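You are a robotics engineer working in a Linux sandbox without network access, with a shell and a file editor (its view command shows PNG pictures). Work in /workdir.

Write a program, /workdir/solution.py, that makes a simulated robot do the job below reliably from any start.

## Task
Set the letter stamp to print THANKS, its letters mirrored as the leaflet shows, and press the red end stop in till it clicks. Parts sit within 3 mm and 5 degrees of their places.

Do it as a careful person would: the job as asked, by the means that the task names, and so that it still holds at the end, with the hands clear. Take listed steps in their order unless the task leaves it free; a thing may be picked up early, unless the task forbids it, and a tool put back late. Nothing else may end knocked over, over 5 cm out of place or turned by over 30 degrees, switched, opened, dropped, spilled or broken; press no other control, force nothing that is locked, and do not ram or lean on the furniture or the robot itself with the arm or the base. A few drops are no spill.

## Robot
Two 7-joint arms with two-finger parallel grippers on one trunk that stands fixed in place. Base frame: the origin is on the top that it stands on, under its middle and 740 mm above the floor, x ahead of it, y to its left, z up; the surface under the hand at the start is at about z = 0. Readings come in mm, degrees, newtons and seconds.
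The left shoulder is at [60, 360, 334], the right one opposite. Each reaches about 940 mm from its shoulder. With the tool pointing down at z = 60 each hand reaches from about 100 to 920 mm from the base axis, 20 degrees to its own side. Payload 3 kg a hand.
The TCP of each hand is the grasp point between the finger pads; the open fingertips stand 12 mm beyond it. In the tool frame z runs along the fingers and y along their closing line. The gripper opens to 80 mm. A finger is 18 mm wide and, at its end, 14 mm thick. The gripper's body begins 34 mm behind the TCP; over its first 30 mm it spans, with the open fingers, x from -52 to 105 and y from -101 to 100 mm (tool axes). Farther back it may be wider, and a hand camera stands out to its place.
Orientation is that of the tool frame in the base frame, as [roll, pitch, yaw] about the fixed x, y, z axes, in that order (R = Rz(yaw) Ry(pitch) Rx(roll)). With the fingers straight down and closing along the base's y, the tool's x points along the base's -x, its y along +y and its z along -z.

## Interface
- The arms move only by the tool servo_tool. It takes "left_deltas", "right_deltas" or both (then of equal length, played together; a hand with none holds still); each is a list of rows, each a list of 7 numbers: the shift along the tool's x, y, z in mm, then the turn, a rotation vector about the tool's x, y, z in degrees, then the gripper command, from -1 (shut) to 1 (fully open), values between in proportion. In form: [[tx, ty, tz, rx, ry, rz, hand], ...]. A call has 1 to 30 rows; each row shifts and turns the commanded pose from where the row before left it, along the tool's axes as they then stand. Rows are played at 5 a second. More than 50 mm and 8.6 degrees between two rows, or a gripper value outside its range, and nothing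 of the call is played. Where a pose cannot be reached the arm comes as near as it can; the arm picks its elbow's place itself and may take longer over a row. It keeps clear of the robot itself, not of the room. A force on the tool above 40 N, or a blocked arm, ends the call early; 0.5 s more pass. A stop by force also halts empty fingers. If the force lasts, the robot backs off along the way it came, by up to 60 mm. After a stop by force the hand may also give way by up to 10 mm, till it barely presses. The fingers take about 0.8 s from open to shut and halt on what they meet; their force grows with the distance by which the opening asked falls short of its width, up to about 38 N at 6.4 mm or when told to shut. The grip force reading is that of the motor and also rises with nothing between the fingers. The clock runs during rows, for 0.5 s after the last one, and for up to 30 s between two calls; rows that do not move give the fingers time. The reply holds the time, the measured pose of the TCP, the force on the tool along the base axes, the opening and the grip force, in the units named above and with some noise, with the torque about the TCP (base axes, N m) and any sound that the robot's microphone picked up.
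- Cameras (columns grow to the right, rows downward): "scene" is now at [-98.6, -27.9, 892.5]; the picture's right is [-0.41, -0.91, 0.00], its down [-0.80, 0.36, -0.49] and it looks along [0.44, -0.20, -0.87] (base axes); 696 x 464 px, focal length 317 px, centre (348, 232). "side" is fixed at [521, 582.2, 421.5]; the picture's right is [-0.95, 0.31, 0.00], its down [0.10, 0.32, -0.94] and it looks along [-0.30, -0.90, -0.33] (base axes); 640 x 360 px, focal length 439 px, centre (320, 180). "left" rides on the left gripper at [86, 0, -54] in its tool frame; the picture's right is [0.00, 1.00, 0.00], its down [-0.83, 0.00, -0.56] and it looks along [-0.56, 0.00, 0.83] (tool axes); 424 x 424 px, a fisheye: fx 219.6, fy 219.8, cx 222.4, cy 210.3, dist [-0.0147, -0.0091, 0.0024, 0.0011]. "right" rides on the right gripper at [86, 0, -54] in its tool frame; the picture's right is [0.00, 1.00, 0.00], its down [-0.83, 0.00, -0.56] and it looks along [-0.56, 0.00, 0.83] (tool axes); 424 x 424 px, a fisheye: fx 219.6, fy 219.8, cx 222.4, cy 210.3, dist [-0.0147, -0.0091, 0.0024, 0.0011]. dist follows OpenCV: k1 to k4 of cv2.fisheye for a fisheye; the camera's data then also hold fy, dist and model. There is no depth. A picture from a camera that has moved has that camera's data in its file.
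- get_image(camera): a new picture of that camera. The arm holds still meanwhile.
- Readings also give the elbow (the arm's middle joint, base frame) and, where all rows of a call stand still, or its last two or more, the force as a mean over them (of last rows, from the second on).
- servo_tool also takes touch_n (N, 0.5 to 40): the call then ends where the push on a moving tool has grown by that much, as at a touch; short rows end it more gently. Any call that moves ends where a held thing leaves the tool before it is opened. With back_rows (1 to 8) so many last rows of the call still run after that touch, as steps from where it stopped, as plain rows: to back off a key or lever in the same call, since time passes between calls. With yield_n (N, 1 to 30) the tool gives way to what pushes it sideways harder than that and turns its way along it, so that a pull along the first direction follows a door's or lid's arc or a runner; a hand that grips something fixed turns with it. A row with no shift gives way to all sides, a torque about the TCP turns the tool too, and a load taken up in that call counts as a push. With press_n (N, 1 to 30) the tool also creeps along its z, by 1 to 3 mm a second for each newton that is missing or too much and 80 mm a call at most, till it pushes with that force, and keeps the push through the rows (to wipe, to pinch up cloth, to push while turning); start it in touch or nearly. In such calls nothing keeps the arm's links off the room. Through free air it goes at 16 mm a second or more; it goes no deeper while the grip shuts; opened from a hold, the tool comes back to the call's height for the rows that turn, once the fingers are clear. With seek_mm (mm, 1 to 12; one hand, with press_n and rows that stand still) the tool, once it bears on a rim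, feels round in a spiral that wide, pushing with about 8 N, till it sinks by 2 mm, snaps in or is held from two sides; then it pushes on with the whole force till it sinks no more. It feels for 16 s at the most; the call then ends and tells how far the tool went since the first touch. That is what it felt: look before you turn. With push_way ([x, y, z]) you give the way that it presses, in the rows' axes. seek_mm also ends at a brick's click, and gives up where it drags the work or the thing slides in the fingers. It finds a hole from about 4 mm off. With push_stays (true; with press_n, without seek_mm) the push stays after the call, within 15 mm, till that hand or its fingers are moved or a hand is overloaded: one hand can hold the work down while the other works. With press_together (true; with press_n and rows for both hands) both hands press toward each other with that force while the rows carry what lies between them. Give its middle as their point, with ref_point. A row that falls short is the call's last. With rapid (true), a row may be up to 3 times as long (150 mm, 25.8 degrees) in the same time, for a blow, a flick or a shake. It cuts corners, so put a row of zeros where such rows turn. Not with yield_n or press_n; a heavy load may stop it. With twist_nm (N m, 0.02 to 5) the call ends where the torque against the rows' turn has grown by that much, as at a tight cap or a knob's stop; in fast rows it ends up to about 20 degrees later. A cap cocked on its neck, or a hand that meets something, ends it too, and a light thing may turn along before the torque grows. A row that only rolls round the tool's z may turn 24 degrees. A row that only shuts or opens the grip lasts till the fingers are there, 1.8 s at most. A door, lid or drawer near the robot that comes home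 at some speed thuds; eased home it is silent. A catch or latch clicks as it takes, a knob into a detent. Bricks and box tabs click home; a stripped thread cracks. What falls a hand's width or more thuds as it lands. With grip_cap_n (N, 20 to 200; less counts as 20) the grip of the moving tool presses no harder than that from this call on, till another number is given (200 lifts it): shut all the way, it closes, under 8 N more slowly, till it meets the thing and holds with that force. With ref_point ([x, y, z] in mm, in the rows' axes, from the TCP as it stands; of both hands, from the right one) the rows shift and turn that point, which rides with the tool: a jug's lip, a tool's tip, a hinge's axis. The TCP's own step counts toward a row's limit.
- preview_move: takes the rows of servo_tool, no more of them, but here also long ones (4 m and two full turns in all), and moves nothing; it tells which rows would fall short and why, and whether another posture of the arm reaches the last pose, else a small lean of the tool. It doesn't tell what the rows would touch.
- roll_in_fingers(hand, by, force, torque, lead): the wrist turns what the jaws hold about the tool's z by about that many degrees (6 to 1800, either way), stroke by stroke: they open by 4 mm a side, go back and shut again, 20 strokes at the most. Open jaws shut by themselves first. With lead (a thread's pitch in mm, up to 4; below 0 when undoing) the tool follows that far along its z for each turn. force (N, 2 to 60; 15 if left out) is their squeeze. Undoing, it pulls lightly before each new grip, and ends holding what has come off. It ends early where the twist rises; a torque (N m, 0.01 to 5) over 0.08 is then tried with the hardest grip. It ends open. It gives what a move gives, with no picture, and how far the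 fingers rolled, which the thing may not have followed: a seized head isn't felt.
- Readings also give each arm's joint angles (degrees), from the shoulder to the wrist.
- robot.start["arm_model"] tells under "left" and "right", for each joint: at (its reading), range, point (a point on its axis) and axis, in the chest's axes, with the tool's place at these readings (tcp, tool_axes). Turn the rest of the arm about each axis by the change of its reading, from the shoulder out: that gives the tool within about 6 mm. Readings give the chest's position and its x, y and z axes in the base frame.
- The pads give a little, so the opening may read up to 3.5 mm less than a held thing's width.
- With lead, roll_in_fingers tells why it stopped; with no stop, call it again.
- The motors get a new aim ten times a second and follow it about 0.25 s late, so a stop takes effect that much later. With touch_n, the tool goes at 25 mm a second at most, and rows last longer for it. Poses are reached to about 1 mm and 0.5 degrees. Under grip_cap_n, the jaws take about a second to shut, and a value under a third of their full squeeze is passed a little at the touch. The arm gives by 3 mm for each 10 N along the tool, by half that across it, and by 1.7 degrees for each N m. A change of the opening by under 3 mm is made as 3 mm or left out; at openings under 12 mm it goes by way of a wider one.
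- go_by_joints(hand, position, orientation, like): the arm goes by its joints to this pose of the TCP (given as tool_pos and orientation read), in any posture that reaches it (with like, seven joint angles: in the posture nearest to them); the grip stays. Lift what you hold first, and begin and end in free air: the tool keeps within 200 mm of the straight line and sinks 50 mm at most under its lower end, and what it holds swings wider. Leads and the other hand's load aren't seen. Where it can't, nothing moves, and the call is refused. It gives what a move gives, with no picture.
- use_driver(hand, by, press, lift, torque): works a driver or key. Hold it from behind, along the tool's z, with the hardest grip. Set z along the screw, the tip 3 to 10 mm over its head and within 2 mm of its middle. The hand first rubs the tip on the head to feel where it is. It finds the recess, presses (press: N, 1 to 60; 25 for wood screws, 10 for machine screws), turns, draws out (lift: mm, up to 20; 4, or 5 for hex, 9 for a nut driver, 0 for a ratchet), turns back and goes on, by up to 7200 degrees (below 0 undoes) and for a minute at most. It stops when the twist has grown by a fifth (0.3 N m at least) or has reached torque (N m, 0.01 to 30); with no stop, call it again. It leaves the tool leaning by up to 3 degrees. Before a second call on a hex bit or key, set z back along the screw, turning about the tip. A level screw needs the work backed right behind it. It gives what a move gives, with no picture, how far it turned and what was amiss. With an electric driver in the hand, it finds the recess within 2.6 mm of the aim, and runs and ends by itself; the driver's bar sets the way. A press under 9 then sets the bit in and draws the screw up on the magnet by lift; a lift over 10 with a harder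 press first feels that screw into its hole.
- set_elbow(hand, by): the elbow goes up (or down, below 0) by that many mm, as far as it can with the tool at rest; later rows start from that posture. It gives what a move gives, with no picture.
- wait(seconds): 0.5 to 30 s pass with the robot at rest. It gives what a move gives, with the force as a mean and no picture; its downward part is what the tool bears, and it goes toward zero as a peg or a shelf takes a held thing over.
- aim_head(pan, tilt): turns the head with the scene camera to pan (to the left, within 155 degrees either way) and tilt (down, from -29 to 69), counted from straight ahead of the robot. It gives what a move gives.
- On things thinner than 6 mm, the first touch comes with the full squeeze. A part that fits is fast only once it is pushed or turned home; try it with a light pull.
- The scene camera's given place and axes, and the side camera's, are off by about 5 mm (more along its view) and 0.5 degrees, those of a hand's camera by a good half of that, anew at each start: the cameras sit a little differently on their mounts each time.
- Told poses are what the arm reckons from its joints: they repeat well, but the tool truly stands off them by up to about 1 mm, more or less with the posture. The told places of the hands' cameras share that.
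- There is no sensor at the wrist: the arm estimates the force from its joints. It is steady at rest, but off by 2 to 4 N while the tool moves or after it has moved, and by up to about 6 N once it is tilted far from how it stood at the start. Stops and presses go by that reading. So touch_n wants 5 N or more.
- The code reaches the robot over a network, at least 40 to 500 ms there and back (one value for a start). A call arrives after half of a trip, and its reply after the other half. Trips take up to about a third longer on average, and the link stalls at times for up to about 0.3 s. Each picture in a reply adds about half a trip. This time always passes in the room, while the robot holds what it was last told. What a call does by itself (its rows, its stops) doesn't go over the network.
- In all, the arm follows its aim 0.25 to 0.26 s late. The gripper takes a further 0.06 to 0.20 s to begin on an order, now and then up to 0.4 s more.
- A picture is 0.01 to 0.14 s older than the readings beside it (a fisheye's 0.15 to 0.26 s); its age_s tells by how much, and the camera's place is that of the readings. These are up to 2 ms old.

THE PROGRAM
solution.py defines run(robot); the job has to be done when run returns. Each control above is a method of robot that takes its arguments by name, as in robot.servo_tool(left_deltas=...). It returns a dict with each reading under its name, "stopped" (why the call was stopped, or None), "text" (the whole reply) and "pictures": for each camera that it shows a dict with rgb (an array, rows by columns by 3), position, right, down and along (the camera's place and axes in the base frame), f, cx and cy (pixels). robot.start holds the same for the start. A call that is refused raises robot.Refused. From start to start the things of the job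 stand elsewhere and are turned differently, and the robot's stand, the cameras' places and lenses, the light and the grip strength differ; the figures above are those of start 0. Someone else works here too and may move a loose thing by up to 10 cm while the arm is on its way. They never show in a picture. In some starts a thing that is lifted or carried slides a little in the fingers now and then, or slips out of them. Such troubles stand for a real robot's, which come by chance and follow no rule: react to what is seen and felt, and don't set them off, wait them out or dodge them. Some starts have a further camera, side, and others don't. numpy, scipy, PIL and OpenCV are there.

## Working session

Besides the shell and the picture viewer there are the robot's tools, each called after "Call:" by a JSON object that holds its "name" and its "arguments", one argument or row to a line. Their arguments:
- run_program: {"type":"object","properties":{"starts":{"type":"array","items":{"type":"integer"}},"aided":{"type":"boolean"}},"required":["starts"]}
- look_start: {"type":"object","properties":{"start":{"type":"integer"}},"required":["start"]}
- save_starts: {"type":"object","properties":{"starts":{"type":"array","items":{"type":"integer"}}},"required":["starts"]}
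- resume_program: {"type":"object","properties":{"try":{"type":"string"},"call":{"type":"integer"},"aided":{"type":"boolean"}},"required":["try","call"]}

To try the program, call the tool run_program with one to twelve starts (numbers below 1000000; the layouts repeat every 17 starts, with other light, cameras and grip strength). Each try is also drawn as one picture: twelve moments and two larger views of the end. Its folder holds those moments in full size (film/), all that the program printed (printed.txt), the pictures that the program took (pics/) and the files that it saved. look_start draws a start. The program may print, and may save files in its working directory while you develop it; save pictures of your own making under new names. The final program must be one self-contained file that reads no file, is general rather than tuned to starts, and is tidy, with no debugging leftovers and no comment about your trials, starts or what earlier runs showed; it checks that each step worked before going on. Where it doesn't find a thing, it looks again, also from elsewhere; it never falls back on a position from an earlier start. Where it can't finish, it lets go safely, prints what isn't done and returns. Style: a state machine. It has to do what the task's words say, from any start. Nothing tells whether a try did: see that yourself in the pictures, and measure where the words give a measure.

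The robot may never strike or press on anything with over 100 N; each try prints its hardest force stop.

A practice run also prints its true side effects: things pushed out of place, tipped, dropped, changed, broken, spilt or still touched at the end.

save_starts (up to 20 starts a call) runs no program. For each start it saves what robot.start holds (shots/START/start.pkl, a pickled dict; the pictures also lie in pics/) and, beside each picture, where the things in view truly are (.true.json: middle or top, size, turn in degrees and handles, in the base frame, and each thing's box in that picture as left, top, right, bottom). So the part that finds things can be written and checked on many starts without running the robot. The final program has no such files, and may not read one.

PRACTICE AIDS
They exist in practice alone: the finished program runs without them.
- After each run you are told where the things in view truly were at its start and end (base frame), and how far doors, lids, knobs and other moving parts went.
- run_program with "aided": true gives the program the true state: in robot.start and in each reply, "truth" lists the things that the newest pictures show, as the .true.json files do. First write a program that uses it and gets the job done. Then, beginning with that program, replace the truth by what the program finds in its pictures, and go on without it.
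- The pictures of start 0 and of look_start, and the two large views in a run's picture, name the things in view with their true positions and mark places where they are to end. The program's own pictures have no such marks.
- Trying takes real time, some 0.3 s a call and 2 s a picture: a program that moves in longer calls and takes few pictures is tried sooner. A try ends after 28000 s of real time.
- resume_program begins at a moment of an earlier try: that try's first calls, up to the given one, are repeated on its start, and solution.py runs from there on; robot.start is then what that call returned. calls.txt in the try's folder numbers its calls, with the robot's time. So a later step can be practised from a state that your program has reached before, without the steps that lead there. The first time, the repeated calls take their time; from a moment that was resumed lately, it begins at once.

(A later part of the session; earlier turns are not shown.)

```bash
        return self.hands.working

    @property
    def next_part(self):
        return self.wanted[len(self.scene.row)]

    @property
    def load(self):
        """The box of the part in hand, in the tool's frame."""
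        return self.plan.part.bounds.moved(inverse(self.hold))

    def look_at_table(self, point, height):
        view = self.hands.look_from((*point[:2], height))
        if view:
            self.scene.notice(view)
        return view

    def check_hold(self):
        if not self.arm.holding:
            raise Setback(f"the {self.plan.part.title} has slipped out")

    def in_slot_by(self, x, z):
        """The tool's pose that has the part in hand x along and z above its place."""
        return self.scene.stamp @ shift(x, 0, z) @ self.plan.part.place() @ self.hold

    def leave(self):
        """Back out of where the hand is at work."""
        self.arm.go(self.way_out, speed=60)
        self.way_out = None

    def let_go(self):
        self.arm.open_to(self.plan.put.opening)
        self.hold = None
        self.leave()

    # -- the states

    def calibrate(self):
        for arm in self.hands.arms.values():
            for _ in range(3):
                mount, share = find_mount(arm.picture(), arm.gap)
                if share > 0.6:
                    arm.mount = mount
                    break
        self.arm.go(shift(z=max(0, 360 - self.arm.tool[2, 3])) @ self.arm.aim)
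        return State.FIND_STAMP

    def find_stamp(self):
        scene, views = self.scene, []
        for x, y in self.FIRST_LOOKOUTS:
            scene.bench = None
            view = self.hands.look_from((x, y, 430), headings=(180, 210, 150))
            if not view:
                continue
            views.append(view)
            bench, score = find_holder(views, ((120, 620), (-700, 600)))
            if score < 0.6:
                continue
            scene.bench = bench if bench[0, 1] > 0 else bench @ turn("z", 180)
            view = self.hands.look_from((*bench[:2, 3], 400))
            if not view:
                continue
            views.append(view)
            bench, share = fit_holder(view, scene.bench, (5, 5, 0, 0, 0, 3), (5, 3, 2, 1.5))
            leaflet, score = find_leaflet(views, bench)
            if share > 0.7 and score > 0.5:
                scene.bench, scene.stamp = bench, orient_holder(view, bench)
                scene.leaflet = leaflet
                return State.SURVEY
        raise Setback("the holder and the leaflet were not found")

    def survey(self):
        for x, y in self.SURVEY_LOOKOUTS:
            self.look_at_table(carry(self.scene.bench, (x, y, 0)), 290)
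        return State.CHOOSE

    def choose(self):
        if self.scene.row == self.wanted:
            return State.INSPECT if self.clicked else State.PRESS
        part = self.next_part
        if part.pose is None:
            return State.SEARCH
        self.plan = plan_for(self.hands, part)
        if self.plan is None:
            self.last_seen, part.pose = part.pose[:3, 3], None
            raise Setback(f"no grip reaches the {part.title}")
        return State.APPROACH

    def search(self):
        """Look at whatever has not been made out yet, then from ever more places."""
        scene, part = self.scene, self.next_part
        lookouts = [carry(scene.bench, (x, y, 0))
                    for x, y in self.SURVEY_LOOKOUTS + self.MORE_LOOKOUTS]
        if self.last_seen is not None:
            lookouts = sorted([self.last_seen, *lookouts],
                              key=lambda point: np.linalg.norm(point - self.last_seen))
        visited = []
        while part.pose is None:
            strays = [stray for stray in scene.strays
                      if all(np.linalg.norm(stray - point) > 25 for point in visited)]
            if strays:
                visited.append(min(strays, key=lambda p: np.linalg.norm(p - self.arm.tool[:3, 3])))
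                self.look_at_table(visited[-1], 170) or self.look_at_table(visited[-1], 240)
            elif lookouts:
                self.look_at_table(lookouts.pop(0), 260)
            else:
                raise Setback(f"the {part.title} was not found")
        return State.CHOOSE

    def approach(self):
        """Hover over the part, and see that it still lies there and the way down is free."""
        scene, plan, part = self.scene, self.plan, self.plan.part
        self.hands.work_with(plan.side)
        self.arm.open_to(plan.pick.opening)
        self.hands.travel(self.arm, plan.pick.posture)
        view = self.arm.look()
        self.last_seen, part.seen_from = plan.pose[:3, 3], np.inf
        scene.notice(view)
        if part.pose is None or not scene.find_again(view, part):
            part.pose = None
            scene.notice(view)
            return State.CHOOSE
        pose = min((part.pose @ twin for twin in part.twins), key=lambda p: apart(p, plan.pose)[1])
        distance, angle = apart(pose, plan.pose)
        pick = distance < 10 and angle < 15 and Planner(self.hands, part).station(
            plan.side, pose, plan.grip, self.arm.joints, leeway=1.0)
        if not pick:
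            return State.CHOOSE
        self.plan = plan._replace(pose=pose, pick=pick)
        return State.GRIP

    def grip(self):
        arm, part, pick = self.arm, self.plan.part, self.plan.pick
        arm.open_to(pick.opening)
        self.way_out = pick.hover
        arm.go(between(pick.tool, pick.hover, min(1, 45 / apart(pick.tool, pick.hover)[0])),
               speed=70)
        arm.go(pick.tool, speed=25, touch=self.TOUCH)
        arm.open_to(0)
        if not 2 * part.body.half.min() - 4 < arm.gap < self.plan.grip.width + 3:
            raise Setback(f"the fingers missed the {part.title}")
        hold = inverse(self.plan.pose) @ arm.tool
        self.hold = hold @ shift(y=inverse(hold)[1, 3])  # the fingers centre the part
        part.pose, self.misses = None, 0
        self.leave()
        return State.CARRY

    def carry(self):
        self.check_hold()
        self.hands.travel(self.arm, self.plan.put.posture, [self.load])
        self.check_hold()
        return State.AIM if self.plan.rest is None else State.SET_DOWN

    def set_down(self):
        arm, part, put = self.arm, self.plan.part, self.plan.put
        self.way_out = put.hover
        arm.go(between(put.tool, put.hover, min(1, 30 / apart(put.tool, put.hover)[0])), speed=70)
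        arm.move(put.tool, speed=15, touch=self.TOUCH)
        self.check_hold()
        self.let_go()
        part.pose, part.seen_from = self.plan.rest, np.inf
        return State.CHOOSE

    def aim(self):
        """Over the slot, see how the part sits in the fingers and where the slot is."""
        arm, plan = self.arm, self.plan
        view = arm.look()
        self.check_hold()
        hold = find_hold(view, plan.part, arm.tool, self.hold)
        if hold is None:
            raise Setback(f"the {plan.part.title} is not seen between the fingers")
        self.hold = hold
        self.scene.follow_stamp(view, [self.load.moved(arm.tool, 1.0)])
        put = Planner(self.hands, plan.part).station(
            plan.side, self.scene.stamp @ plan.part.place(), plan.grip._replace(hold=hold),
            arm.joints, leeway=1.0)
        if put is None or apart(put.tool, plan.put.tool)[1] > 15:
            raise Setback(f"the {plan.part.title} has slid too far in the fingers")
        self.plan = plan._replace(put=put)
        return State.LOWER

    def lower(self):
        """Lower the part into the slot: a letter short of its place, the stop's peg in its hole."""
        arm, part = self.arm, self.plan.part
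        pads = carry(self.hold, PAD_CORNERS)
        over_rim = self.SLOT_DEPTH + 2.5
        lowest = max(0.5, self.SLOT_DEPTH - HALF_HEIGHT + 1 - pads[:, 2].min())
        x = -3 - self.scene.slack() - max(0, pads[:, 0].max() - part.width / 2)
        x = max(x, -3.5) if part.name == STOP else x
        self.way_out, arm.heard = self.in_slot_by(x, Planner.SLOT_LIFT), ""
        arm.go(self.in_slot_by(x, 36), speed=40)
        arm.take_bearings()
        if not arm.move(self.in_slot_by(x, over_rim), speed=20, touch=self.TOUCH):
            if part.name == STOP:
                x = 0.0
                arm.move(self.in_slot_by(x, over_rim), speed=5, touch=self.TOUCH)
            arm.move(self.in_slot_by(x, lowest), speed=8, touch=15)
        self.check_hold()
        pose = arm.tool @ inverse(self.hold)
        if pose[2, 3] > RIM + HALF_HEIGHT - 3.5:
            self.leave()
            self.misses += 1
            if self.misses < 3:
                return State.AIM
            raise Setback(f"the {part.title} does not go into the slot")
        if part.name != STOP:
            return State.CLOSE_UP
        part.pose = pose
        self.let_go()
        return State.CHECK_ROW

    def close_up(self):
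        """Slide the letter up to the row, with the pads kept behind its front."""
        arm, part = self.arm, self.plan.part
        overhang = carry(self.hold, PAD_CORNERS)[:, 0].max() - part.width / 2 + 1
        if overhang > 0:
            pose, back = arm.tool @ inverse(self.hold), -(overhang + 1.5) * self.scene.stamp[:3, 0]
            arm.open_to(self.plan.put.opening)
            arm.go(shift(*back) @ arm.aim, speed=10)
            arm.open_to(0)
            self.check_hold()
            self.hold = inverse(pose) @ arm.tool
        height = (arm.aim @ inverse(self.hold))[2, 3] - SLOT_FLOOR - HALF_HEIGHT
        self.way_out = self.in_slot_by(0, Planner.SLOT_LIFT)
        arm.move(self.in_slot_by(1.0, height), speed=5, touch=self.TOUCH)
        part.pose = arm.tool @ inverse(self.hold)
        self.let_go()
        return State.CHECK_ROW

    def check_row(self):
        scene, part = self.scene, self.plan.part
        view = self.arm.look()
        scene.follow_stamp(view)
        pose = scene.find_in_slot(view, part)
        self.last_seen, part.pose = carry(scene.stamp @ part.place(), (0, 0, 0)), pose
        if pose is None:
            raise Setback(f"the {part.title} is not seen in the slot")
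        distance, angle = apart(pose, scene.stamp @ part.place())
        if distance > 3 or angle > 5:
            raise Setback(f"the {part.title} sits {distance:.0f} mm and {angle:.0f} degrees off")
        scene.row.append(part)
        print(f"The {part.title} is in the slot.")
        return State.CHOOSE

    def press(self):
        """Press the stop down with the shut fingers, harder and harder till it clicks."""
        scene, stop = self.scene, self.scene.parts[STOP]
        sounds = self.arm.heard

        def fingertips_at(height, heading):
            return (scene.stamp @ stop.place() @ shift(-4, 0, HALF_HEIGHT + height)
                    @ downward(heading, 0) @ shift(z=-PAD_CORNERS[:, 2].max()))

        hover = self.hands.go_to_any([fingertips_at(40, heading) for heading in (0, 180)], 45)
        if hover is None:
            raise Setback("no hand reaches the end stop")
        arm, heading = self.arm, 0 if hover[:3, 0] @ scene.stamp[:3, 0] > 0 else 180
        scene.follow_stamp(arm.look())
        arm.open_to(0)
        self.way_out, arm.heard = hover, sounds
        arm.go(fingertips_at(14, heading), speed=25, touch=self.TOUCH, rest=2)
        unloaded = arm.force[2]
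        for height in [9, 5, *range(2, -20, -2)]:
            stopped = arm.move(fingertips_at(height, heading), speed=6, rest=2)
            push, proud = arm.force[2] - unloaded, arm.tool[2, 3] - fingertips_at(0, heading)[2, 3]
            self.clicked = proud < 2.5 and ("snap" in arm.heard or "click" in arm.heard)
            if stopped or (self.clicked and push > 10) or push > (
                    self.HARDEST_PRESS if proud < 8 else 15):
                break
        self.leave()
        if not self.clicked:
            if proud > 2.5:
                scene.row.pop().pose[2, 3] += proud
            raise Setback(f"the end stop stands {proud:.0f} mm proud and has not clicked")
        return State.INSPECT

    def inspect(self):
        """See from above that every part sits in its place."""
        scene, doubted = self.scene, self.wanted
        for x in (0, 40, -40):
            view = doubted and self.hands.look_from(carry(scene.stamp, (x, 0, 240)))
            if view and scene.follow_stamp(view):
                poses = [(part, scene.find_in_slot(view, part)) for part in doubted]
                doubted = [part for part, pose in poses if pose is None or np.any(
                    np.greater(apart(pose, scene.stamp @ part.place()), (3, 5)))]
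        self.faults = [f"the {part.title} is not seen in its place" for part in doubted]
        return State.WITHDRAW

    def recover(self):
        """Back away, and have a part that is still in the fingers set down on the table."""
        arm = self.arm
        if self.hold is not None and not arm.holding:
            self.hold, self.last_seen = None, arm.tool[:3, 3]
        if self.hold is None and arm.holding:
            arm.open_to(arm.gap + 8)
        way_out, self.way_out = self.way_out, None
        if way_out is not None:
            arm.move(way_out, touch=20)
        if self.hold is None:
            return State.FIND_STAMP if self.scene.leaflet is None else State.CHOOSE
        plan, tilt = self.plan, tilt_of(self.plan.pick.tool)
        for put, rest in Planner(self.hands, plan.part).places(
                arm.side, plan.grip, tilt, tilt, arm.tool[:3, 3], arm.joints):
            self.plan = plan._replace(put=put, rest=rest)
            return State.CARRY
        raise Setback(f"there is no room to set the {plan.part.title} down")

    def withdraw(self):
        """Leave nothing in the fingers, and the hand clear of the table's things."""
        if self.recover() is State.CARRY:
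            self.carry()
            self.set_down()
        if self.scene.bench is not None:
            self.hands.travel(self.arm, PARKED)
        return State.DONE


def run(robot):
    Job(robot).run()
EOF
cat > dev/hooks.py <<'EOF'


# ---- development only
import pickle, time, traceback
np.set_printoptions(suppress=True, precision=1, linewidth=200)
_LOG = open('trace.txt', 'w'); _VIEWS = []; _JOB = []
def _say(*a): print(*a, file=_LOG, flush=True)
def _fmt(T): return f'{T[:3,3]}{rotation_vector(T)}'
_n0 = Arm._note
def _note(self, reply):
    r = _n0(self, reply); J = _JOB[0]
    h = ' '.join(l for l in reply['text'].splitlines() if 'heard' in l)
    if h: h += str([k for k in reply if 'heard' in k or 'sound' in k])
    t = self.tool; rel = carry(inverse(J.scene.stamp), t[:3,3]) if J.scene.stamp is not None else t[:3,3]
    _say(f"   #{_CALLS[0]} t{reply['time']:.0f} {self.side[0]} {t[:3,3]} rel{rel} h{heading_of(t):.0f} t{tilt_of(t):.0f} gap{self.gap:.1f} F{self.force} q{self.joints.round().astype(int).tolist()}", h, ('STOP ' + r) if r else '')
    return r
Arm._note = _note
_l0 = Arm.look
def _look(self):
    pics = []; p0 = self.picture
    def grab():
        pics.append(p0()); return pics[-1]
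    self.picture = grab
    v = _l0(self); del self.picture; J = _JOB[0]
    _VIEWS.append(dict(call=_CALLS[0], picture=pics[0], tool=self.tool, mount=self.mount, gap=self.gap, side=self.side, hold=J.hold, part=J.plan and J.plan.part.name,
        bench=J.scene.bench, stamp=J.scene.stamp, leaflet=J.scene.leaflet, poses={n: None if p.pose is None else p.pose.copy() for n, p in J.scene.parts.items()}, row=[p.name for p in J.scene.row], state=_STATE[0],
        joints={s: a.joints for s, a in J.hands.arms.items()}, strays=list(J.scene.strays)))
    _say(f'   look {len(_VIEWS)-1} (call {_CALLS[0]})'); return v
Arm.look = _look
_STATE = ['']; _CALLS = [0]
def _wrap(name):
    f = getattr(Job, name)
    def g(self):
        _STATE[0] = name; _say(name.upper(), f'cpu{time.process_time():.0f}')
        try: r = f(self)
        except Setback as e: _say('  SETBACK', e); raise
        if name == 'choose' and r is State.APPROACH:
            p = self.plan; _say('  plan', p.part.name, p.side, 'stage' if p.rest is not None else 'slot', 'tilt', round(tilt_of(p.pick.tool)), p.pose[:3,3], round(heading_of(p.pose)), 'up', p.pose[2,:3], '->', p.put.tool[:3,3], round(tilt_of(p.put.tool)))
        if name in ('survey', 'search'): _say('  known', {n: (*p.pose[:3,3].round().tolist(), round(heading_of(p.pose))) for n, p in self.scene.parts.items() if p.pose is not None and p not in self.scene.row}, 'strays', self.scene.strays)
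        return r
    setattr(Job, name, g)
for _s in State:
    if _s is not State.DONE: _wrap(_s.name.lower())
_s0 = Scene.find_in_slot
def _fis(self, view, part):
    p = _s0(self, view, part); _say('  inslot', part.name, None if p is None else _fmt(inverse(self.stamp @ part.place()) @ p)); return p
Scene.find_in_slot = _fis
_h0 = find_hold
def find_hold(view, part, tool, hold):
    h = _h0(view, part, tool, hold)
    _say('  hold change', part.name, None if h is None else _fmt(hold @ inverse(h))); return h
_f0 = fit_holder
def fit_holder(view, stamp, *a):
    r = _f0(view, stamp, *a); _say('  holder', r[0][:3,3], f'{heading_of(r[0]):.2f} share {r[1]:.2f}'); return r
_r0 = refine
def refine(*a, **k):
    m = _r0(*a, **k)
    if _STATE[0] not in ('survey', 'search', 'approach'): _say(f'    refine {m.part.name} {a[1].score:.2f}->{m.score:.2f}')
    return m
class _Counting:
    def __init__(self, robot): self._r = robot
    def __getattr__(self, k):
        v = getattr(self._r, k)
        if not callable(v) or k == 'Refused': return v
        def g(*a, **kw):
            _CALLS[0] += 1
            try: return v(*a, **kw)
            except self._r.Refused as e: _say('   REFUSED', k, str(e)[:120]); raise
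        return g
def run(robot):
    job = Job(_Counting(robot)); _JOB.append(job)
    try: job.run()
    finally: pickle.dump(_VIEWS, open('views.pkl', 'wb'))
EOF
dev/build.sh; awk 'length>100{print FILENAME": "FNR}' src/*.py; python3 -m pyflakes solution.py 2>/dev/null | head; cat dev/t11.py
```

```text
1792 solution.py
exec(open('dev/data.py').read())
import json,time,types
def truth(k):
    T={}
    for f in glob.glob(f'shots/{k}/pics/*.true.json'): T.update({t['name']:t for t in json.load(open(f))['things']})
    if k==10: T['stamp holder']={'centre':[325,-472,41]}
    return T
def scene_of(k):
    T=truth(k); sc=Scene(); sc.bench=sc.stamp=level(*T['stamp holder']['centre'][:2],-90)
    lf=T['stamp leaflet']; sc.leaflet=level(*lf['centre'][:2],lf['yaw'])@shift(0,-96)
    for n,t in T.items():
        if 'block' in n: sc.parts[n[7].upper()].pose=level(*t['centre'][:2],t['yaw'],12)
        if 'stop' in n: sc.parts[STOP].pose=level(*t['centre'][:2],t['yaw'],8)@shift(-5)@turn('y',-90)
    return sc
def tilt_of(t): return np.degrees(np.arctan2(t[2,0],-t[2,2]))
if __name__=='__main__':
  for k in map(int,sys.argv[1:]):
    sc=scene_of(k); arms={s:types.SimpleNamespace(joints=PARKED) for s in SIDES}; active='left'; line=f'{k}:'; t0=time.time()
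    for n in [*WORD,STOP]:
        p=sc.parts[n]
        if p.pose is None: line+=f' {n[0]}?'; continue
        for step in range(4):
            pl=plan_for(sc,arms,active,p)
            if pl is None: line+=f' {n[0]}:NONE'; break
            line+=f' {pl.part.name[0]}:{pl.side[0]}{tilt_of(pl.pick.tool):.0f}'+('*' if pl.rest is not None else '')+('n' if pl.pick.opening<pl.grip.width+10 else '')+('^' if abs(pl.pick.hover[2,3]-pl.pick.tool[2,3]-100)>1 else '')
            arms[active].joints=PARKED; active=pl.side; arms[active].joints=pl.put.posture
            if pl.rest is None: break
            pl.part.pose=pl.rest
        p.pose=sc.stamp@p.place(); sc.row.append(p)
    print(line,f'{time.time()-t0:.0f}s',flush=True)
```

Call:
{"name": "run_program", "arguments": {
  "starts": [102,103,106,112]
}}

```text
start 102: the program ran to its end; ended at 413 s after 254 calls; force stops 0; side effects: none; picture: runs/007_start102/film.png
truly, at the start (base frame, mm): letter t block middle [189.0, -255.0, 15.0], turned -29.0 degrees; letter h block middle [254.0, -324.0, 15.0], turned -157.0 degrees; letter a block middle [427.0, -137.0, 15.0], turned -96.0 degrees; letter n block middle [414.0, -225.0, 15.0], turned 54.0 degrees; letter k block middle [340.0, -370.0, 15.0], turned 7.0 degrees; letter s block middle [410.0, -317.0, 15.0], turned 27.0 degrees; end stop middle [393.0, 58.0, 8.0], turned 105.0 degrees; stamp leaflet middle [605.0, -103.0, 133.0], turned -90.0 degrees; letter r block middle [265.0, -377.0, 15.0], turned -86.0 degrees; stamp holder middle [325.0, -172.0, 41.0], turned -90.0 degrees; letter e block middle [335.0, 38.0, 15.0], turned -96.0 degrees
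truly, at the end (base frame, mm): letter t block middle [326.0, -240.0, 79.0], turned -90.0 degrees; letter h block middle [326.0, -218.0, 79.0], turned -90.0 degrees; letter a block middle [326.0, -192.0, 79.0], turned -90.0 degrees; letter n block middle [326.0, -167.0, 79.0], turned 90.0 degrees; letter k block middle [326.0, -143.0, 79.0], turned -90.0 degrees; letter s block middle [326.0, -123.0, 79.0], turned -90.0 degrees; end stop middle [326.0, -103.0, 71.0], turned 90.0 degrees
The letter T is in the slot.
The letter H is in the slot.
The letter A is in the slot.
The letter N is in the slot.
The letter K is in the slot.
The letter S is in the slot.
AIM: the end stop has slid too far in the fingers
The end stop is in the slot.
Done: the stamp is set to THANKS and its end stop has clicked.

start 103: the program ran to its end; ended at 445 s after 261 calls; force stops 0; side effects: none; picture: runs/007_start103/film.png
truly, at the start (base frame, mm): letter t block middle [228.0, -47.0, 15.0], turned -57.0 degrees; letter h block middle [364.0, -178.0, 15.0], turned 53.0 degrees; letter a block middle [393.0, -290.0, 15.0], turned 151.0 degrees; letter n block middle [151.0, -219.0, 15.0], turned 151.0 degrees; letter k block middle [288.0, -384.0, 15.0], turned 23.0 degrees; letter s block middle [129.0, -26.0, 15.0], turned 39.0 degrees; end stop middle [128.0, -147.0, 8.0], turned -29.0 degrees; stamp leaflet middle [537.0, -108.0, 133.0], turned -91.0 degrees; letter r block middle [215.0, -427.0, 15.0], turned -86.0 degrees; stamp holder middle [275.0, -222.0, 41.0], turned -90.0 degrees; letter e block middle [285.0, -12.0, 15.0], turned -96.0 degrees; gold diamond middle [360.0, 163.0, 13.0], turned -96.0 degrees; beige diamond middle [285.0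, 163.0, 8.0], turned -83.0 degrees
truly, at the end (base frame, mm): letter t block middle [275.0, -289.0, 79.0], turned -89.0 degrees; letter h block middle [275.0, -267.0, 79.0], turned 90.0 degrees; letter a block middle [275.0, -242.0, 79.0], turned -90.0 degrees; letter n block middle [151.0, -219.0, 15.0], turned 151.0 degrees; letter k block middle [288.0, -384.0, 15.0], turned 23.0 degrees; letter s block middle [129.0, -26.0, 15.0], turned 39.0 degrees; end stop middle [128.0, -147.0, 8.0], turned -29.0 degrees
GRIP: the fingers missed the letter T
The letter T is in the slot.
The letter H is in the slot.
The letter A is in the slot.
GRIP: the fingers missed the letter N
GRIP: the fingers missed the letter N
GRIP: the fingers missed the letter N
GRIP: the fingers missed the letter N
GRIP: the fingers missed the letter N
GRIP: the fingers missed the letter N
GRIP: the fingers missed the letter N
GRIP: the fingers missed the letter N
GRIP: the fingers missed the letter N
GRIP: the fingers missed the letter N
GRIP: the fingers missed the letter N
GRIP: the fingers missed the letter N
GRIP: the fingers missed the letter N
GRIP: the fingers missed the letter N
GRIP: the fingers missed the letter N
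GRIP: the fingers missed the letter N
Not done: the letter N is not set; the letter K is not set; the letter S is not set; the end stop is not set; the end stop has not clicked.

start 106: the program ran to its end; ended at 413 s after 248 calls; force stops 0; side effects: none; picture: runs/007_start106/film.png
truly, at the start (base frame, mm): letter t block middle [100.0, -160.0, 15.0], turned 4.0 degrees; letter h block middle [427.0, -250.0, 15.0], turned 84.0 degrees; letter a block middle [424.0, -175.0, 15.0], turned 135.0 degrees; letter n block middle [331.0, 0.0, 15.0], turned -7.0 degrees; letter k block middle [159.0, -221.0, 15.0], turned -93.0 degrees; letter s block middle [305.0, -112.0, 15.0], turned 167.0 degrees; end stop middle [422.0, -301.0, 8.0], turned 148.0 degrees; letter r block middle [265.0, -477.0, 15.0], turned -86.0 degrees; stamp leaflet middle [603.0, -246.0, 133.0], turned -86.0 degrees; stamp holder middle [325.0, -272.0, 41.0], turned -90.0 degrees; letter e block middle [335.0, -62.0, 15.0], turned -96.0 degrees; gold diamond middle [410.0, 113.0, 13.0], turned -96.0 degrees; beige diamond middle [335.0, 113.0, 8.0], turned -83.0 degrees
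truly, at the end (base frame, mm): letter t block middle [325.0, -339.0, 79.0], turned -90.0 degrees; letter h block middle [325.0, -316.0, 79.0], turned 90.0 degrees; letter a block middle [325.0, -291.0, 79.0], turned -90.0 degrees; letter n block middle [325.0, -266.0, 79.0], turned -90.0 degrees; letter k block middle [325.0, -242.0, 79.0], turned -90.0 degrees; letter s block middle [325.0, -222.0, 79.0], turned -90.0 degrees; end stop middle [325.0, -203.0, 71.0], turned 90.0 degrees
CARRY: the left arm fell short of its aim
The letter T is in the slot.
The letter H is in the slot.
The letter A is in the slot.
The letter N is in the slot.
The letter K is in the slot.
The letter S is in the slot.
The end stop is in the slot.
Done: the stamp is set to THANKS and its end stop has clicked.

start 112: the program ran to its end; ended at 790 s after 481 calls; force stops 0; side effects: none; picture: runs/007_start112/film.png
truly, at the start (base frame, mm): letter t block middle [161.0, -576.0, 15.0], turned -126.0 degrees; letter h block middle [444.0, -475.0, 15.0], turned -37.0 degrees; letter a block middle [418.0, -612.0, 15.0], turned 117.0 degrees; letter n block middle [355.0, -218.0, 15.0], turned -58.0 degrees; letter k block middle [439.0, -364.0, 15.0], turned 73.0 degrees; letter s block middle [219.0, -476.0, 15.0], turned 47.0 degrees; end stop middle [217.0, -340.0, 8.0], turned 40.0 degrees; gold diamond middle [410.0, -2.0, 13.0], turned -111.0 degrees; sample mosaic middle [567.0, 148.0, 68.0], turned -90.0 degrees; gold diamond middle [410.0, -87.0, 13.0], turned -96.0 degrees; gold diamond middle [335.0, -2.0, 13.0], turned -101.0 degrees; beige diamond middle [335.0, -87.0, 8.0], turned -83.0 degrees; letter r block middle [265.0, -677.0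, 15.0], turned -86.0 degrees; black diamond middle [260.0, -2.0, 17.0], turned -97.0 degrees; hexagon frame middle [335.0, 148.0, 11.0], turned -90.0 degrees; black diamond middle [260.0, -87.0, 17.0], turned -88.0 degrees
truly, at the end (base frame, mm): letter t block middle [161.0, -576.0, 15.0], turned -126.0 degrees; letter h block middle [444.0, -475.0, 15.0], turned -37.0 degrees; letter a block middle [418.0, -612.0, 15.0], turned 117.0 degrees; letter n block middle [355.0, -218.0, 15.0], turned -58.0 degrees; letter k block middle [439.0, -364.0, 15.0], turned 73.0 degrees; letter s block middle [219.0, -476.0, 15.0], turned 47.0 degrees; end stop middle [217.0, -340.0, 8.0], turned 40.0 degrees
Not done: the letter T is not set; the letter H is not set; the letter A is not set; the letter N is not set; the letter K is not set; the letter S is not set; the end stop is not set; the end stop has not clicked.
```

```bash
cd /workdir && grep -n -B14 -A3 "SETBACK" runs/007_start103/trace.txt | cut -c1-200 | head -70; echo ======; head -70 runs/007_start112/trace.txt | cut -c1-260
```

```text
24-  known {'T': (227.0, -48.0, 12.0, -58), 'H': (363.0, -179.0, 12.0, 52), 'A': (392.0, -291.0, 12.0, 151), 'N': (150.0, -220.0, 12.0, 149), 'K': (288.0, -384.0, 12.0, 25), 'S': (128.0, -27.0, 12.0, 
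25-CHOOSE cpu4
26-  plan T left slot tilt 0 [226.9 -48.5  12. ] -58 up [0. 0. 1.] -> [ 274.5 -287.8   89. ] 0
27-APPROACH cpu4
28-   #22 t28 l [ 304.3 -388.2  215.4] rel[165.4  29.8 215.4] h-150 t15 gap37.4 F[ 0.5  1.  -1. ] q[65, 52, 6, 57, 11, 69, 95]  
29-   #23 t30 l [ 294.1 -312.4  188.1] rel[ 89.6  19.6 188.1] h-178 t8 gap37.4 F[-1.2 -1.2  0.1] q[64, 37, 6, 88, 6, 54, 68]  
30-   #24 t31 l [ 268.9 -195.3  158.5] rel[-27.4  -5.7 158.5] h153 t2 gap37.4 F[0.8 0.  0.7] q[62, 21, 7, 118, 2, 40, 39]  
31-   #25 t33 l [226.6 -47.6 124.9] rel[-175.1  -48.   124.9] h123 t-0 gap37.4 F[-0.4 -0.7  0.1] q[57, 5, 11, 149, -2, 26, 12]  
32-   #26 t34 l [226.5 -47.3 124.6] rel[-175.4  -48.1  124.6] h122 t-0 gap37.4 F[-2.   0.3  0.7] q[57, 5, 11, 149, -2, 26, 12]  
33-   look 5 (call 27)
34-GRIP cpu5
35-   #28 t36 l [227.2 -46.9  69.1] rel[-175.8  -47.4   69.1] h123 t0 gap37.4 F[0.7 0.5 0. ] q[61, 15, 6, 148, -4, 17, 14]  
36-   #29 t39 l [227.7 -47.3  24.8] rel[-175.4  -46.9   24.8] h123 t0 gap37.4 F[-0.8 -0.3  1.2] q[63, 23, 4, 146, -7, 11, 16]  
37-   #30 t40 l [227.7 -47.1  24.7] rel[-175.6  -46.9   24.7] h123 t0 gap0.0 F[-0.7 -0.4  1.4] q[63, 23, 4, 146, -7, 11, 16]  
38:  SETBACK the fingers missed the letter T
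39-RECOVER cpu5
40-   #31 t45 l [228.1 -46.4 124.6] rel[-176.3  -46.5  124.6] h123 t0 gap0.0 F[ 0.2  1.7 -0.7] q[59, 5, 8, 149, -2, 26, 12]  
41-CHOOSE cpu5
--
208-    refine A 0.96->0.98
209-  inslot A [ 0.8 -0.3 -0.6][-0.3  0.3 -0.1]
210-CHOOSE cpu17
211-  plan N left stage tilt 20 [ 149.6 -219.9   12. ] 151 up [0. 0. 1.] -> [ 193.2 -122.7   24.8] 20
212-APPROACH cpu19
213-   #131 t216 l [ 275.  -241.3  136. ] rel[ 19.1   0.  136. ] h90 t11 gap46.2 F[ 0.3  0.8 -1.3] q[36, 44, 44, 95, -36, 67, 2]  
214-   #132 t218 l [ 245.6 -291.9  254.6] rel[ 69.6 -29.5 254.6] h138 t-6 gap46.2 F[ 0.6 -0.1  0.3] q[27, 32, 52, 103, -26, 47, 46]  
215-   #133 t220 l [ 150.8 -219.4  124.6] rel[  -3.2 -124.1  124.6] h-179 t20 gap46.2 F[ 0.  -1.6  0.5] q[30, 38, 49, 116, -12, 43, 84]  
216-   #134 t221 l [ 151.1 -219.7  125. ] rel[  -2.9 -123.8  125. ] h-179 t20 gap46.2 F[ 1.1 -0.7 -0.6] q[30, 38, 49, 116, -12, 43, 84]  
217-   look 19 (call 135)
218-GRIP cpu20
219-   #136 t223 l [ 151.4 -219.8  112.3] rel[  -2.8 -123.5  112.3] h-179 t20 gap46.2 F[ 0.7  0.  -0.2] q[31, 39, 48, 116, -13, 42, 84]  
220-   #137 t224 l [ 151.4 -219.8  112.3] rel[  -2.8 -123.5  112.3] h-179 t20 gap46.2 F[ 0.6  0.  -0.2] q[31, 39, 48, 116, -13, 42, 84]  
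221-   #138 t225 l [ 151.4 -219.8  112.3] rel[  -2.8 -123.5  112.3] h-179 t20 gap0.0 F[ 0.6  0.  -0.2] q[31, 39, 48, 116, -13, 42, 84]  
222:  SETBACK the fingers missed the letter N
223-RECOVER cpu20
224-   #139 t229 l [ 150.9 -219.6  196.4] rel[  -3.  -124.   196.4] h-179 t20 gap0.0 F[ 0.3 -1.7 -2.4] q[26, 30, 55, 115, -6, 51, 82]  
225-CHOOSE cpu20
226-  plan N left stage tilt 20 [ 150.  -219.5   12. ] 152 up [0. 0. 1.] -> [ 155.7 -222.    24.8] 20
227-APPROACH cpu22
228-   #140 t232 l [ 150.9 -219.6  196.3] rel[  -3.  -124.   196.3] h-179 t20 gap46.2 F[ 0.  -1.7 -2.3] q[26, 30, 55, 115, -6, 51, 82]  
229-   #141 t233 l [ 151.4 -218.9  124.7] rel[  -3.7 -123.5  124.7] h-178 t20 gap46.2 F[-1.7  0.3  1. ] q[31, 37, 48, 116, -10, 43, 83]  
230-   #142 t234 l [ 151.6 -219.   124.9] rel[  -3.6 -123.3  124.9] h-178 t20 gap46.2 F[-1.7  0.2  0.9] q[31, 37, 48, 116, -10, 43, 83]  
231-   look 20 (call 143)
232-GRIP cpu22
233-   #144 t236 l [ 151.5 -219.1  110.6] rel[  -3.5 -123.4  110.6] h-178 t20 gap46.2 F[ 0.1  1.9 -0.5] q[32, 38, 46, 116, -11, 41, 83]  
234-   #145 t237 l [ 151.6 -219.   110.6] rel[  -3.6 -123.3  110.6] h-178 t20 gap46.2 F[ 0.2  2.  -0.6] q[32, 38, 46, 116, -11, 41, 83]  
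235-   #146 t239 l [ 151.6 -219.   110.6] rel[  -3.6 -123.3  110.6] h-178 t20 gap0.0 F[ 0.1  1.8 -0.5] q[32, 38, 46, 116, -11, 41, 83]  
236:  SETBACK the fingers missed the letter N
237-RECOVER cpu22
238-   #147 t243 l [ 152.  -218.7  196.5] rel[  -3.9 -122.9  196.5] h-178 t20 gap0.0 F[ 0.5  0.9 -2.2] q[26, 29, 53, 116, -4, 50, 81]  
239-CHOOSE cpu22
240-  plan N left stage tilt 20 [ 150.2 -219.4   12. ] 152 up [0. 0. 1.] -> [ 155.7 -222.    24.8] 20
241-APPROACH cpu24
242-   #148 t246 l [ 151.9 -218.7  196.3] rel[  -3.9 -123.   196.3] h-178 t20 gap45.6 F[ 0.5  1.  -1.9] q[26, 29, 53, 116, -4, 50, 81]  
243-   #149 t247 l [ 151.7 -219.2  125.3] rel[  -3.4 -123.2  125.3] h-178 t20 gap45.6 F[-0.2 -0.7  0.7] q[30, 37, 48, 116, -11, 43, 84]  
244-   #150 t248 l [ 151.9 -219.2  125.4] rel[  -3.4 -123.   125.4] h-178 t20 gap45.6 F[-0.3 -0.8  1. ] q[30, 37, 48, 116, -11, 43, 84]  
245-   look 21 (call 151)
246-GRIP cpu25
247-   #152 t250 l [ 151.5 -219.8  110. ] rel[  -2.8 -123.4  110. ] h-178 t20 gap45.6 F[0.1 0.9 0.4] q[32, 39, 47, 116, -12, 41, 84]  
248-   #153 t251 l [ 151.5 -219.8  110.2] rel[  -2.8 -123.4  110.2] h-178 t20 gap45.6 F[0.2 0.9 0.5] q[32, 39, 47, 116, -12, 41, 84]  
249-   #154 t253 l [ 151.5 -219.8  110.1] rel[  -2.8 -123.4  110.1] h-178 t20 gap0.0 F[0.1 0.8 0.3] q[32, 39, 47, 116, -12, 41, 84]  
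250:  SETBACK the fingers missed the letter N
251-RECOVER cpu25
252-   #155 t257 l [ 151.8 -219.3  196.7] rel[  -3.3 -123.1  196.7] h-178 t20 gap0.0 F[-1.3 -0.7  0.1] q[25, 30, 55, 116, -6, 50, 83]  
253-CHOOSE cpu25
254-  plan N left stage tilt 20 [ 150.2 -219.6   12. ] 151 up [0. 0. 1.] -> [ 155.7 -222.    24.8] 20
255-APPROACH cpu27
256-   #156 t260 l [ 151.8 -219.3  196.5] rel[  -3.3 -123.1  196.5] h-178 t20 gap45.9 F[-1.4 -0.6  0. ] q[25, 30, 55, 116, -6, 50, 83]  
257-   #157 t261 l [ 150.9 -219.7  124.7] rel[  -2.9 -124.   124.7] h-178 t20 gap45.9 F[ 0.4  0.4 -0.2] q[32, 37, 47, 116, -10, 43, 83]  
258-   #158 t262 l [ 151.  -219.7  125. ] rel[  -2.9 -123.9  125. ] h-178 t20 gap45.9 F[ 0.3  0.4 -0.3] q[32, 37, 47, 116, -10, 43, 83]  
======
CALIBRATE cpu0
   #3 t2 l [484.1 -10.5 360.2] rel[484.1 -10.5 360.2] h180 t0 gap80.0 F[ 1.7  0.2 -0.1] q[34, 2, 8, 112, 0, 66, 41]  
FIND_STAMP cpu0
   #4 t4 l [ 358.3 -100.8  355.5] rel[ 358.3 -100.8  355.5] h-180 t15 gap80.0 F[0.9 0.1 0.1] q[24, 5, 30, 108, 10, 76, 51]  
   #5 t5 l [358.9 -99.9 355.2] rel[358.9 -99.9 355.2] h-180 t15 gap80.0 F[1.2 0.1 0. ] q[24, 5, 30, 108, 10, 76, 51]  
   look 0 (call 6)
   #7 t8 r [ 320.2 -621.6  637.6] rel[ 320.2 -621.6  637.6] h-178 t-18 gap80.0 F[-0.1 -1.1 -0.5] q[-44, -42, -1, 119, 0, 80, -45]  
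   #8 t10 r [ 425.4 -359.2  708.4] rel[ 425.4 -359.2  708.4] h180 t-15 gap80.0 F[-0.8 -2.1  0.5] q[0, -30, 0, 95, 0, 100, 0]  
   #9 t14 l [ 344.6 -261.5  349.7] rel[ 344.6 -261.5  349.7] h40 t-6 gap80.0 F[ 0.9  1.2 -0.3] q[33, 28, 40, 84, -12, 72, -68]  
   #10 t18 l [ 323.8 -395.2  325.8] rel[ 323.8 -395.2  325.8] h-90 t15 gap80.0 F[0.8 0.4 0.2] q[43, 51, 48, 61, -33, 67, -187]  
   #11 t19 l [ 323.9 -395.1  326.1] rel[ 323.9 -395.1  326.1] h-90 t15 gap80.0 F[0.7 0.4 0.2] q[43, 51, 48, 61, -33, 67, -187]  
   look 1 (call 12)
  holder [ 325.1 -470.7    0. ] -89.92 share 0.90
SURVEY cpu1
   #13 t22 l [ 317.7 -323.2  292.9] rel[-147.6   -7.2  292.9] h-91 t17 gap80.0 F[ 1.9 -0.4  0.5] q[26, 38, 53, 92, -31, 50, -186]  
   #14 t24 l [ 294.6 -201.5  215.8] rel[-269.3  -30.1  215.8] h-90 t15 gap80.0 F[ 1.3 -1.   1.6] q[8, 26, 59, 123, -29, 32, -185]  
   #15 t25 l [ 294.8 -201.5  215.8] rel[-269.3  -29.9  215.8] h-90 t15 gap80.0 F[ 1.3 -0.7  1.8] q[8, 26, 59, 123, -29, 33, -185]  
   look 2 (call 16)
   #17 t28 l [ 302.1 -318.6  244.7] rel[-152.2  -22.8  244.7] h-91 t18 gap80.0 F[1.1 0.9 0.8] q[26, 40, 52, 97, -34, 44, -183]  
   #18 t29 l [ 295.2 -401.8  215.6] rel[-69.  -29.8 215.6] h-90 t15 gap80.0 F[1.3 0.4 0.8] q[43, 54, 45, 71, -37, 54, -182]  
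   #19 t30 l [ 295.2 -401.7  215.7] rel[-69.1 -29.8 215.7] h-90 t15 gap80.0 F[1.3 0.5 0.8] q[43, 54, 45, 71, -37, 54, -182]  
   look 3 (call 20)
   #21 t35 l [ 530.  -184.1  397. ] rel[-286.4  205.3  397. ] h-3 t15 gap80.0 F[ 1.  -1.1  0.5] q[28, 26, 30, 79, -25, 69, -121]  
   #22 t37 l [578.4 117.  582.9] rel[-587.4  254.2  582.9] h91 t7 gap80.0 F[ 1.4  0.3 -0.6] q[14, -2, 15, 87, -12, 84, -60]  
   #23 t40 l [425.3 360.3 709.1] rel[-830.9  101.4  709.1] h180 t-15 gap80.0 F[ 1.4 -0.6  0.6] q[0, -30, 0, 95, 0, 100, 0]  
   #24 t42 r [ 364.1 -671.4  215.1] rel[200.7  38.7 215.1] h-180 t15 gap80.0 F[-1.4  0.4 -0.3] q[-18, -4, -24, 140, -14, 56, -33]  
   #25 t43 r [ 364.5 -671.2  215.4] rel[200.5  39.1 215.4] h-180 t15 gap80.0 F[-1.5  0.4 -0.3] q[-18, -4, -24, 140, -14, 56, -33]  
   look 4 (call 26)
  known {'T': (159.0, -576.0, 12.0, -126), 'H': (443.0, -476.0, 12.0, 142), 'A': (417.0, -612.0, 12.0, 116), 'N': (356.0, -217.0, 12.0, 122), 'K': (439.0, -362.0, 12.0, 73), 'S': (218.0, -476.0, 12.0, 45), 'E': (335.0, -261.0, 12.0, -96), 'R': (264.0, -678.0, 
CHOOSE cpu4
  plan T right slot tilt 36 [ 159.  -575.8   12. ] -126 up [0. 0. 1.] -> [ 325.2 -535.1   92. ] 36
APPROACH cpu5
   #27 t47 r [ 364.3 -671.2  215.3] rel[200.5  38.9 215.3] h-180 t15 gap36.8 F[-1.  -1.2 -0.2] q[-18, -4, -24, 140, -14, 56, -33]  
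   #28 t49 r [ 267.5 -521.8  122.7] rel[ 51.  -57.6 122.7] h161 t42 gap36.8 F[ 0.6 -1.1  1. ] q[-2, 6, -40, 150, 12, 71, -26]  
   #29 t51 r [ 181.2 -473.3   91.1] rel[   2.3 -143.9   91.1] h104 t62 gap36.8 F[ 0.6 -2.4  1.1] q[9, 27, -62, 157, 37, 83, -17]  
   #30 t52 r [ 168.5 -514.8  101.4] rel[  43.8 -156.6  101.4] h59 t46 gap36.8 F[ 0.1 -1.4  0.5] q[24, 49, -87, 164, 63, 94, -11]  
   #31 t54 r [ 160.3 -574.7  128.1] rel[ 103.7 -164.9  128.1] h53 t36 gap36.8 F[-0.5 -2.2 -0.9] q[25, 59, -97, 163, 68, 98, -8]  
   #32 t55 r [ 160.1 -574.9  128.4] rel[ 103.9 -165.1  128.4] h53 t36 gap36.8 F[-0.3 -2.2 -0.5] q[25, 59, -97, 163, 68, 98, -8]  
   look 5 (call 33)
CHOOSE cpu7
SEARCH cpu7
   #34 t58 r [ 194.  -637.7   95.7] rel[ 166.8 -131.3   95.7] h120 t15 gap36.8 F[-0.8  0.6  0.9] q[37, 64, -85, 156, 70, 74, -52]  
   #35 t60 r [ 193.9 -637.7   95.7] rel[ 166.8 -131.4   95.7] h120 t15 gap36.8 F[-0.9  0.6  1. ] q[37, 64, -85, 156, 70, 74, -52]  
   look 6 (call 36)
  known {'T': (160.0, -575.0, 12.0, -127), 'H': (443.0, -476.0, 12.0, 142), 'A': (417.0, -612.0, 12.0, 116), 'N': (356.0, -217.0, 12.0, 122), 'K': (439.0, -362.0, 12.0, 73), 'S': (219.0, -475.0, 12.0, 48), 'E': (335.0, -261.0, 12.0, -96), 'R': (264.0, -678.0, 
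CHOOSE cpu8
  plan T right slot tilt 36 [ 160.2 -575.3   12. ] -127 up [0. 0. 1.] -> [ 325.2 -535.1   92. ] 36
APPROACH cpu9
   #37 t64 r [ 161.5 -574.   127.6] rel[ 103.  -163.7  127.6] h53 t36 gap36.8 F[-0.1 -2.  -0.1] q[24, 67, -95, 162, 72, 105, -10]  
   #38 t64 r [ 161.5 -574.   127.7] rel[ 103.  -163.7  127.7] h53 t36 gap36.8 F[-0.1 -1.9  0. ] q[24, 67, -95, 162, 72, 105, -10]  
   look 7 (call 39)
CHOOSE cpu10
SEARCH cpu10
   #40 t68 r [ 192.9 -636.4   95.1] rel[ 165.5 -132.4   95.1] h120 t15 gap36.8 F[-1.7  0.7 -0.1] q[37, 69, -85, 156, 73, 78, -53]  
   #41 t69 r [ 192.8 -636.4   95.4] rel[ 165.5 -132.5   95.4] h120 t15 gap36.8 F[-1.5  0.  -0.4] q[37, 69, -85, 156, 72, 78, -53]  
   look 8 (call 42)
  known {'T': (160.0, -575.0, 12.0, -127), 'H': (443.0, -476.0, 12.0, 142), 'A': (417.0, -612.0, 12.0, 116), 'N': (356.0, -217.0, 12.0, 122), 'K': (439.0, -362.0, 12.0, 73), 'S': (219.0, -475.0, 12.0, 49), 'E': (335.0, -261.0, 12.0, -96), 'R': (264.0, -678.0, 
CHOOSE cpu10
  plan T right slot tilt 36 [ 160.1 -575.3   12. ] -127 up [0. 0. 1.] -> [ 325.2 -535.1   92. ] 36
APPROACH cpu12
   #43 t73 r [ 161.2 -574.8  128.2] rel[ 103.8 -164.   128.2] h53 t36 gap36.8 F[ 1.1 -1.5 -1.5] q[24, 67, -95, 162, 72, 105, -10]  
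   #44 t74 r [ 161.2 -574.8  128.1] rel[ 103.8 -164.   128.1] h53 t36 gap36.8 F[ 1.1 -1.5 -1.4] q[24, 67, -95, 162, 72, 105, -10]  
   look 9 (call 45)
CHOOSE cpu12
SEARCH cpu12
   #46 t78 r [ 194.4 -637.7   95.2] rel[ 166.8 -130.9   95.2] h120 t15 gap36.8 F[-0.8  0.   1.5] q[37, 70, -85, 156, 73, 78, -53]  
   #47 t79 r [ 194.6 -637.6   95.4] rel[ 166.7 -130.7   95.4] h120 t15 gap36.8 F[-0.8 -0.2  1.3] q[37, 70, -85, 156, 73, 78, -53]  
   look 10 (call 48)
  known {'T': (160.0, -575.0, 12.0, -126), 'H': (443.0, -476.0, 12.0, 142), 'A': (417.0, -612.0, 12.0, 116), 'N': (356.0, -217.0, 12.0, 122), 'K': (439.0, -362.0, 12.0, 73), 'S': (219.0, -475.0, 12.0, 49), 'E': (335.0, -261.0, 12.0, -96), 'R': (264.0, -678.0, 
CHOOSE cpu13
```

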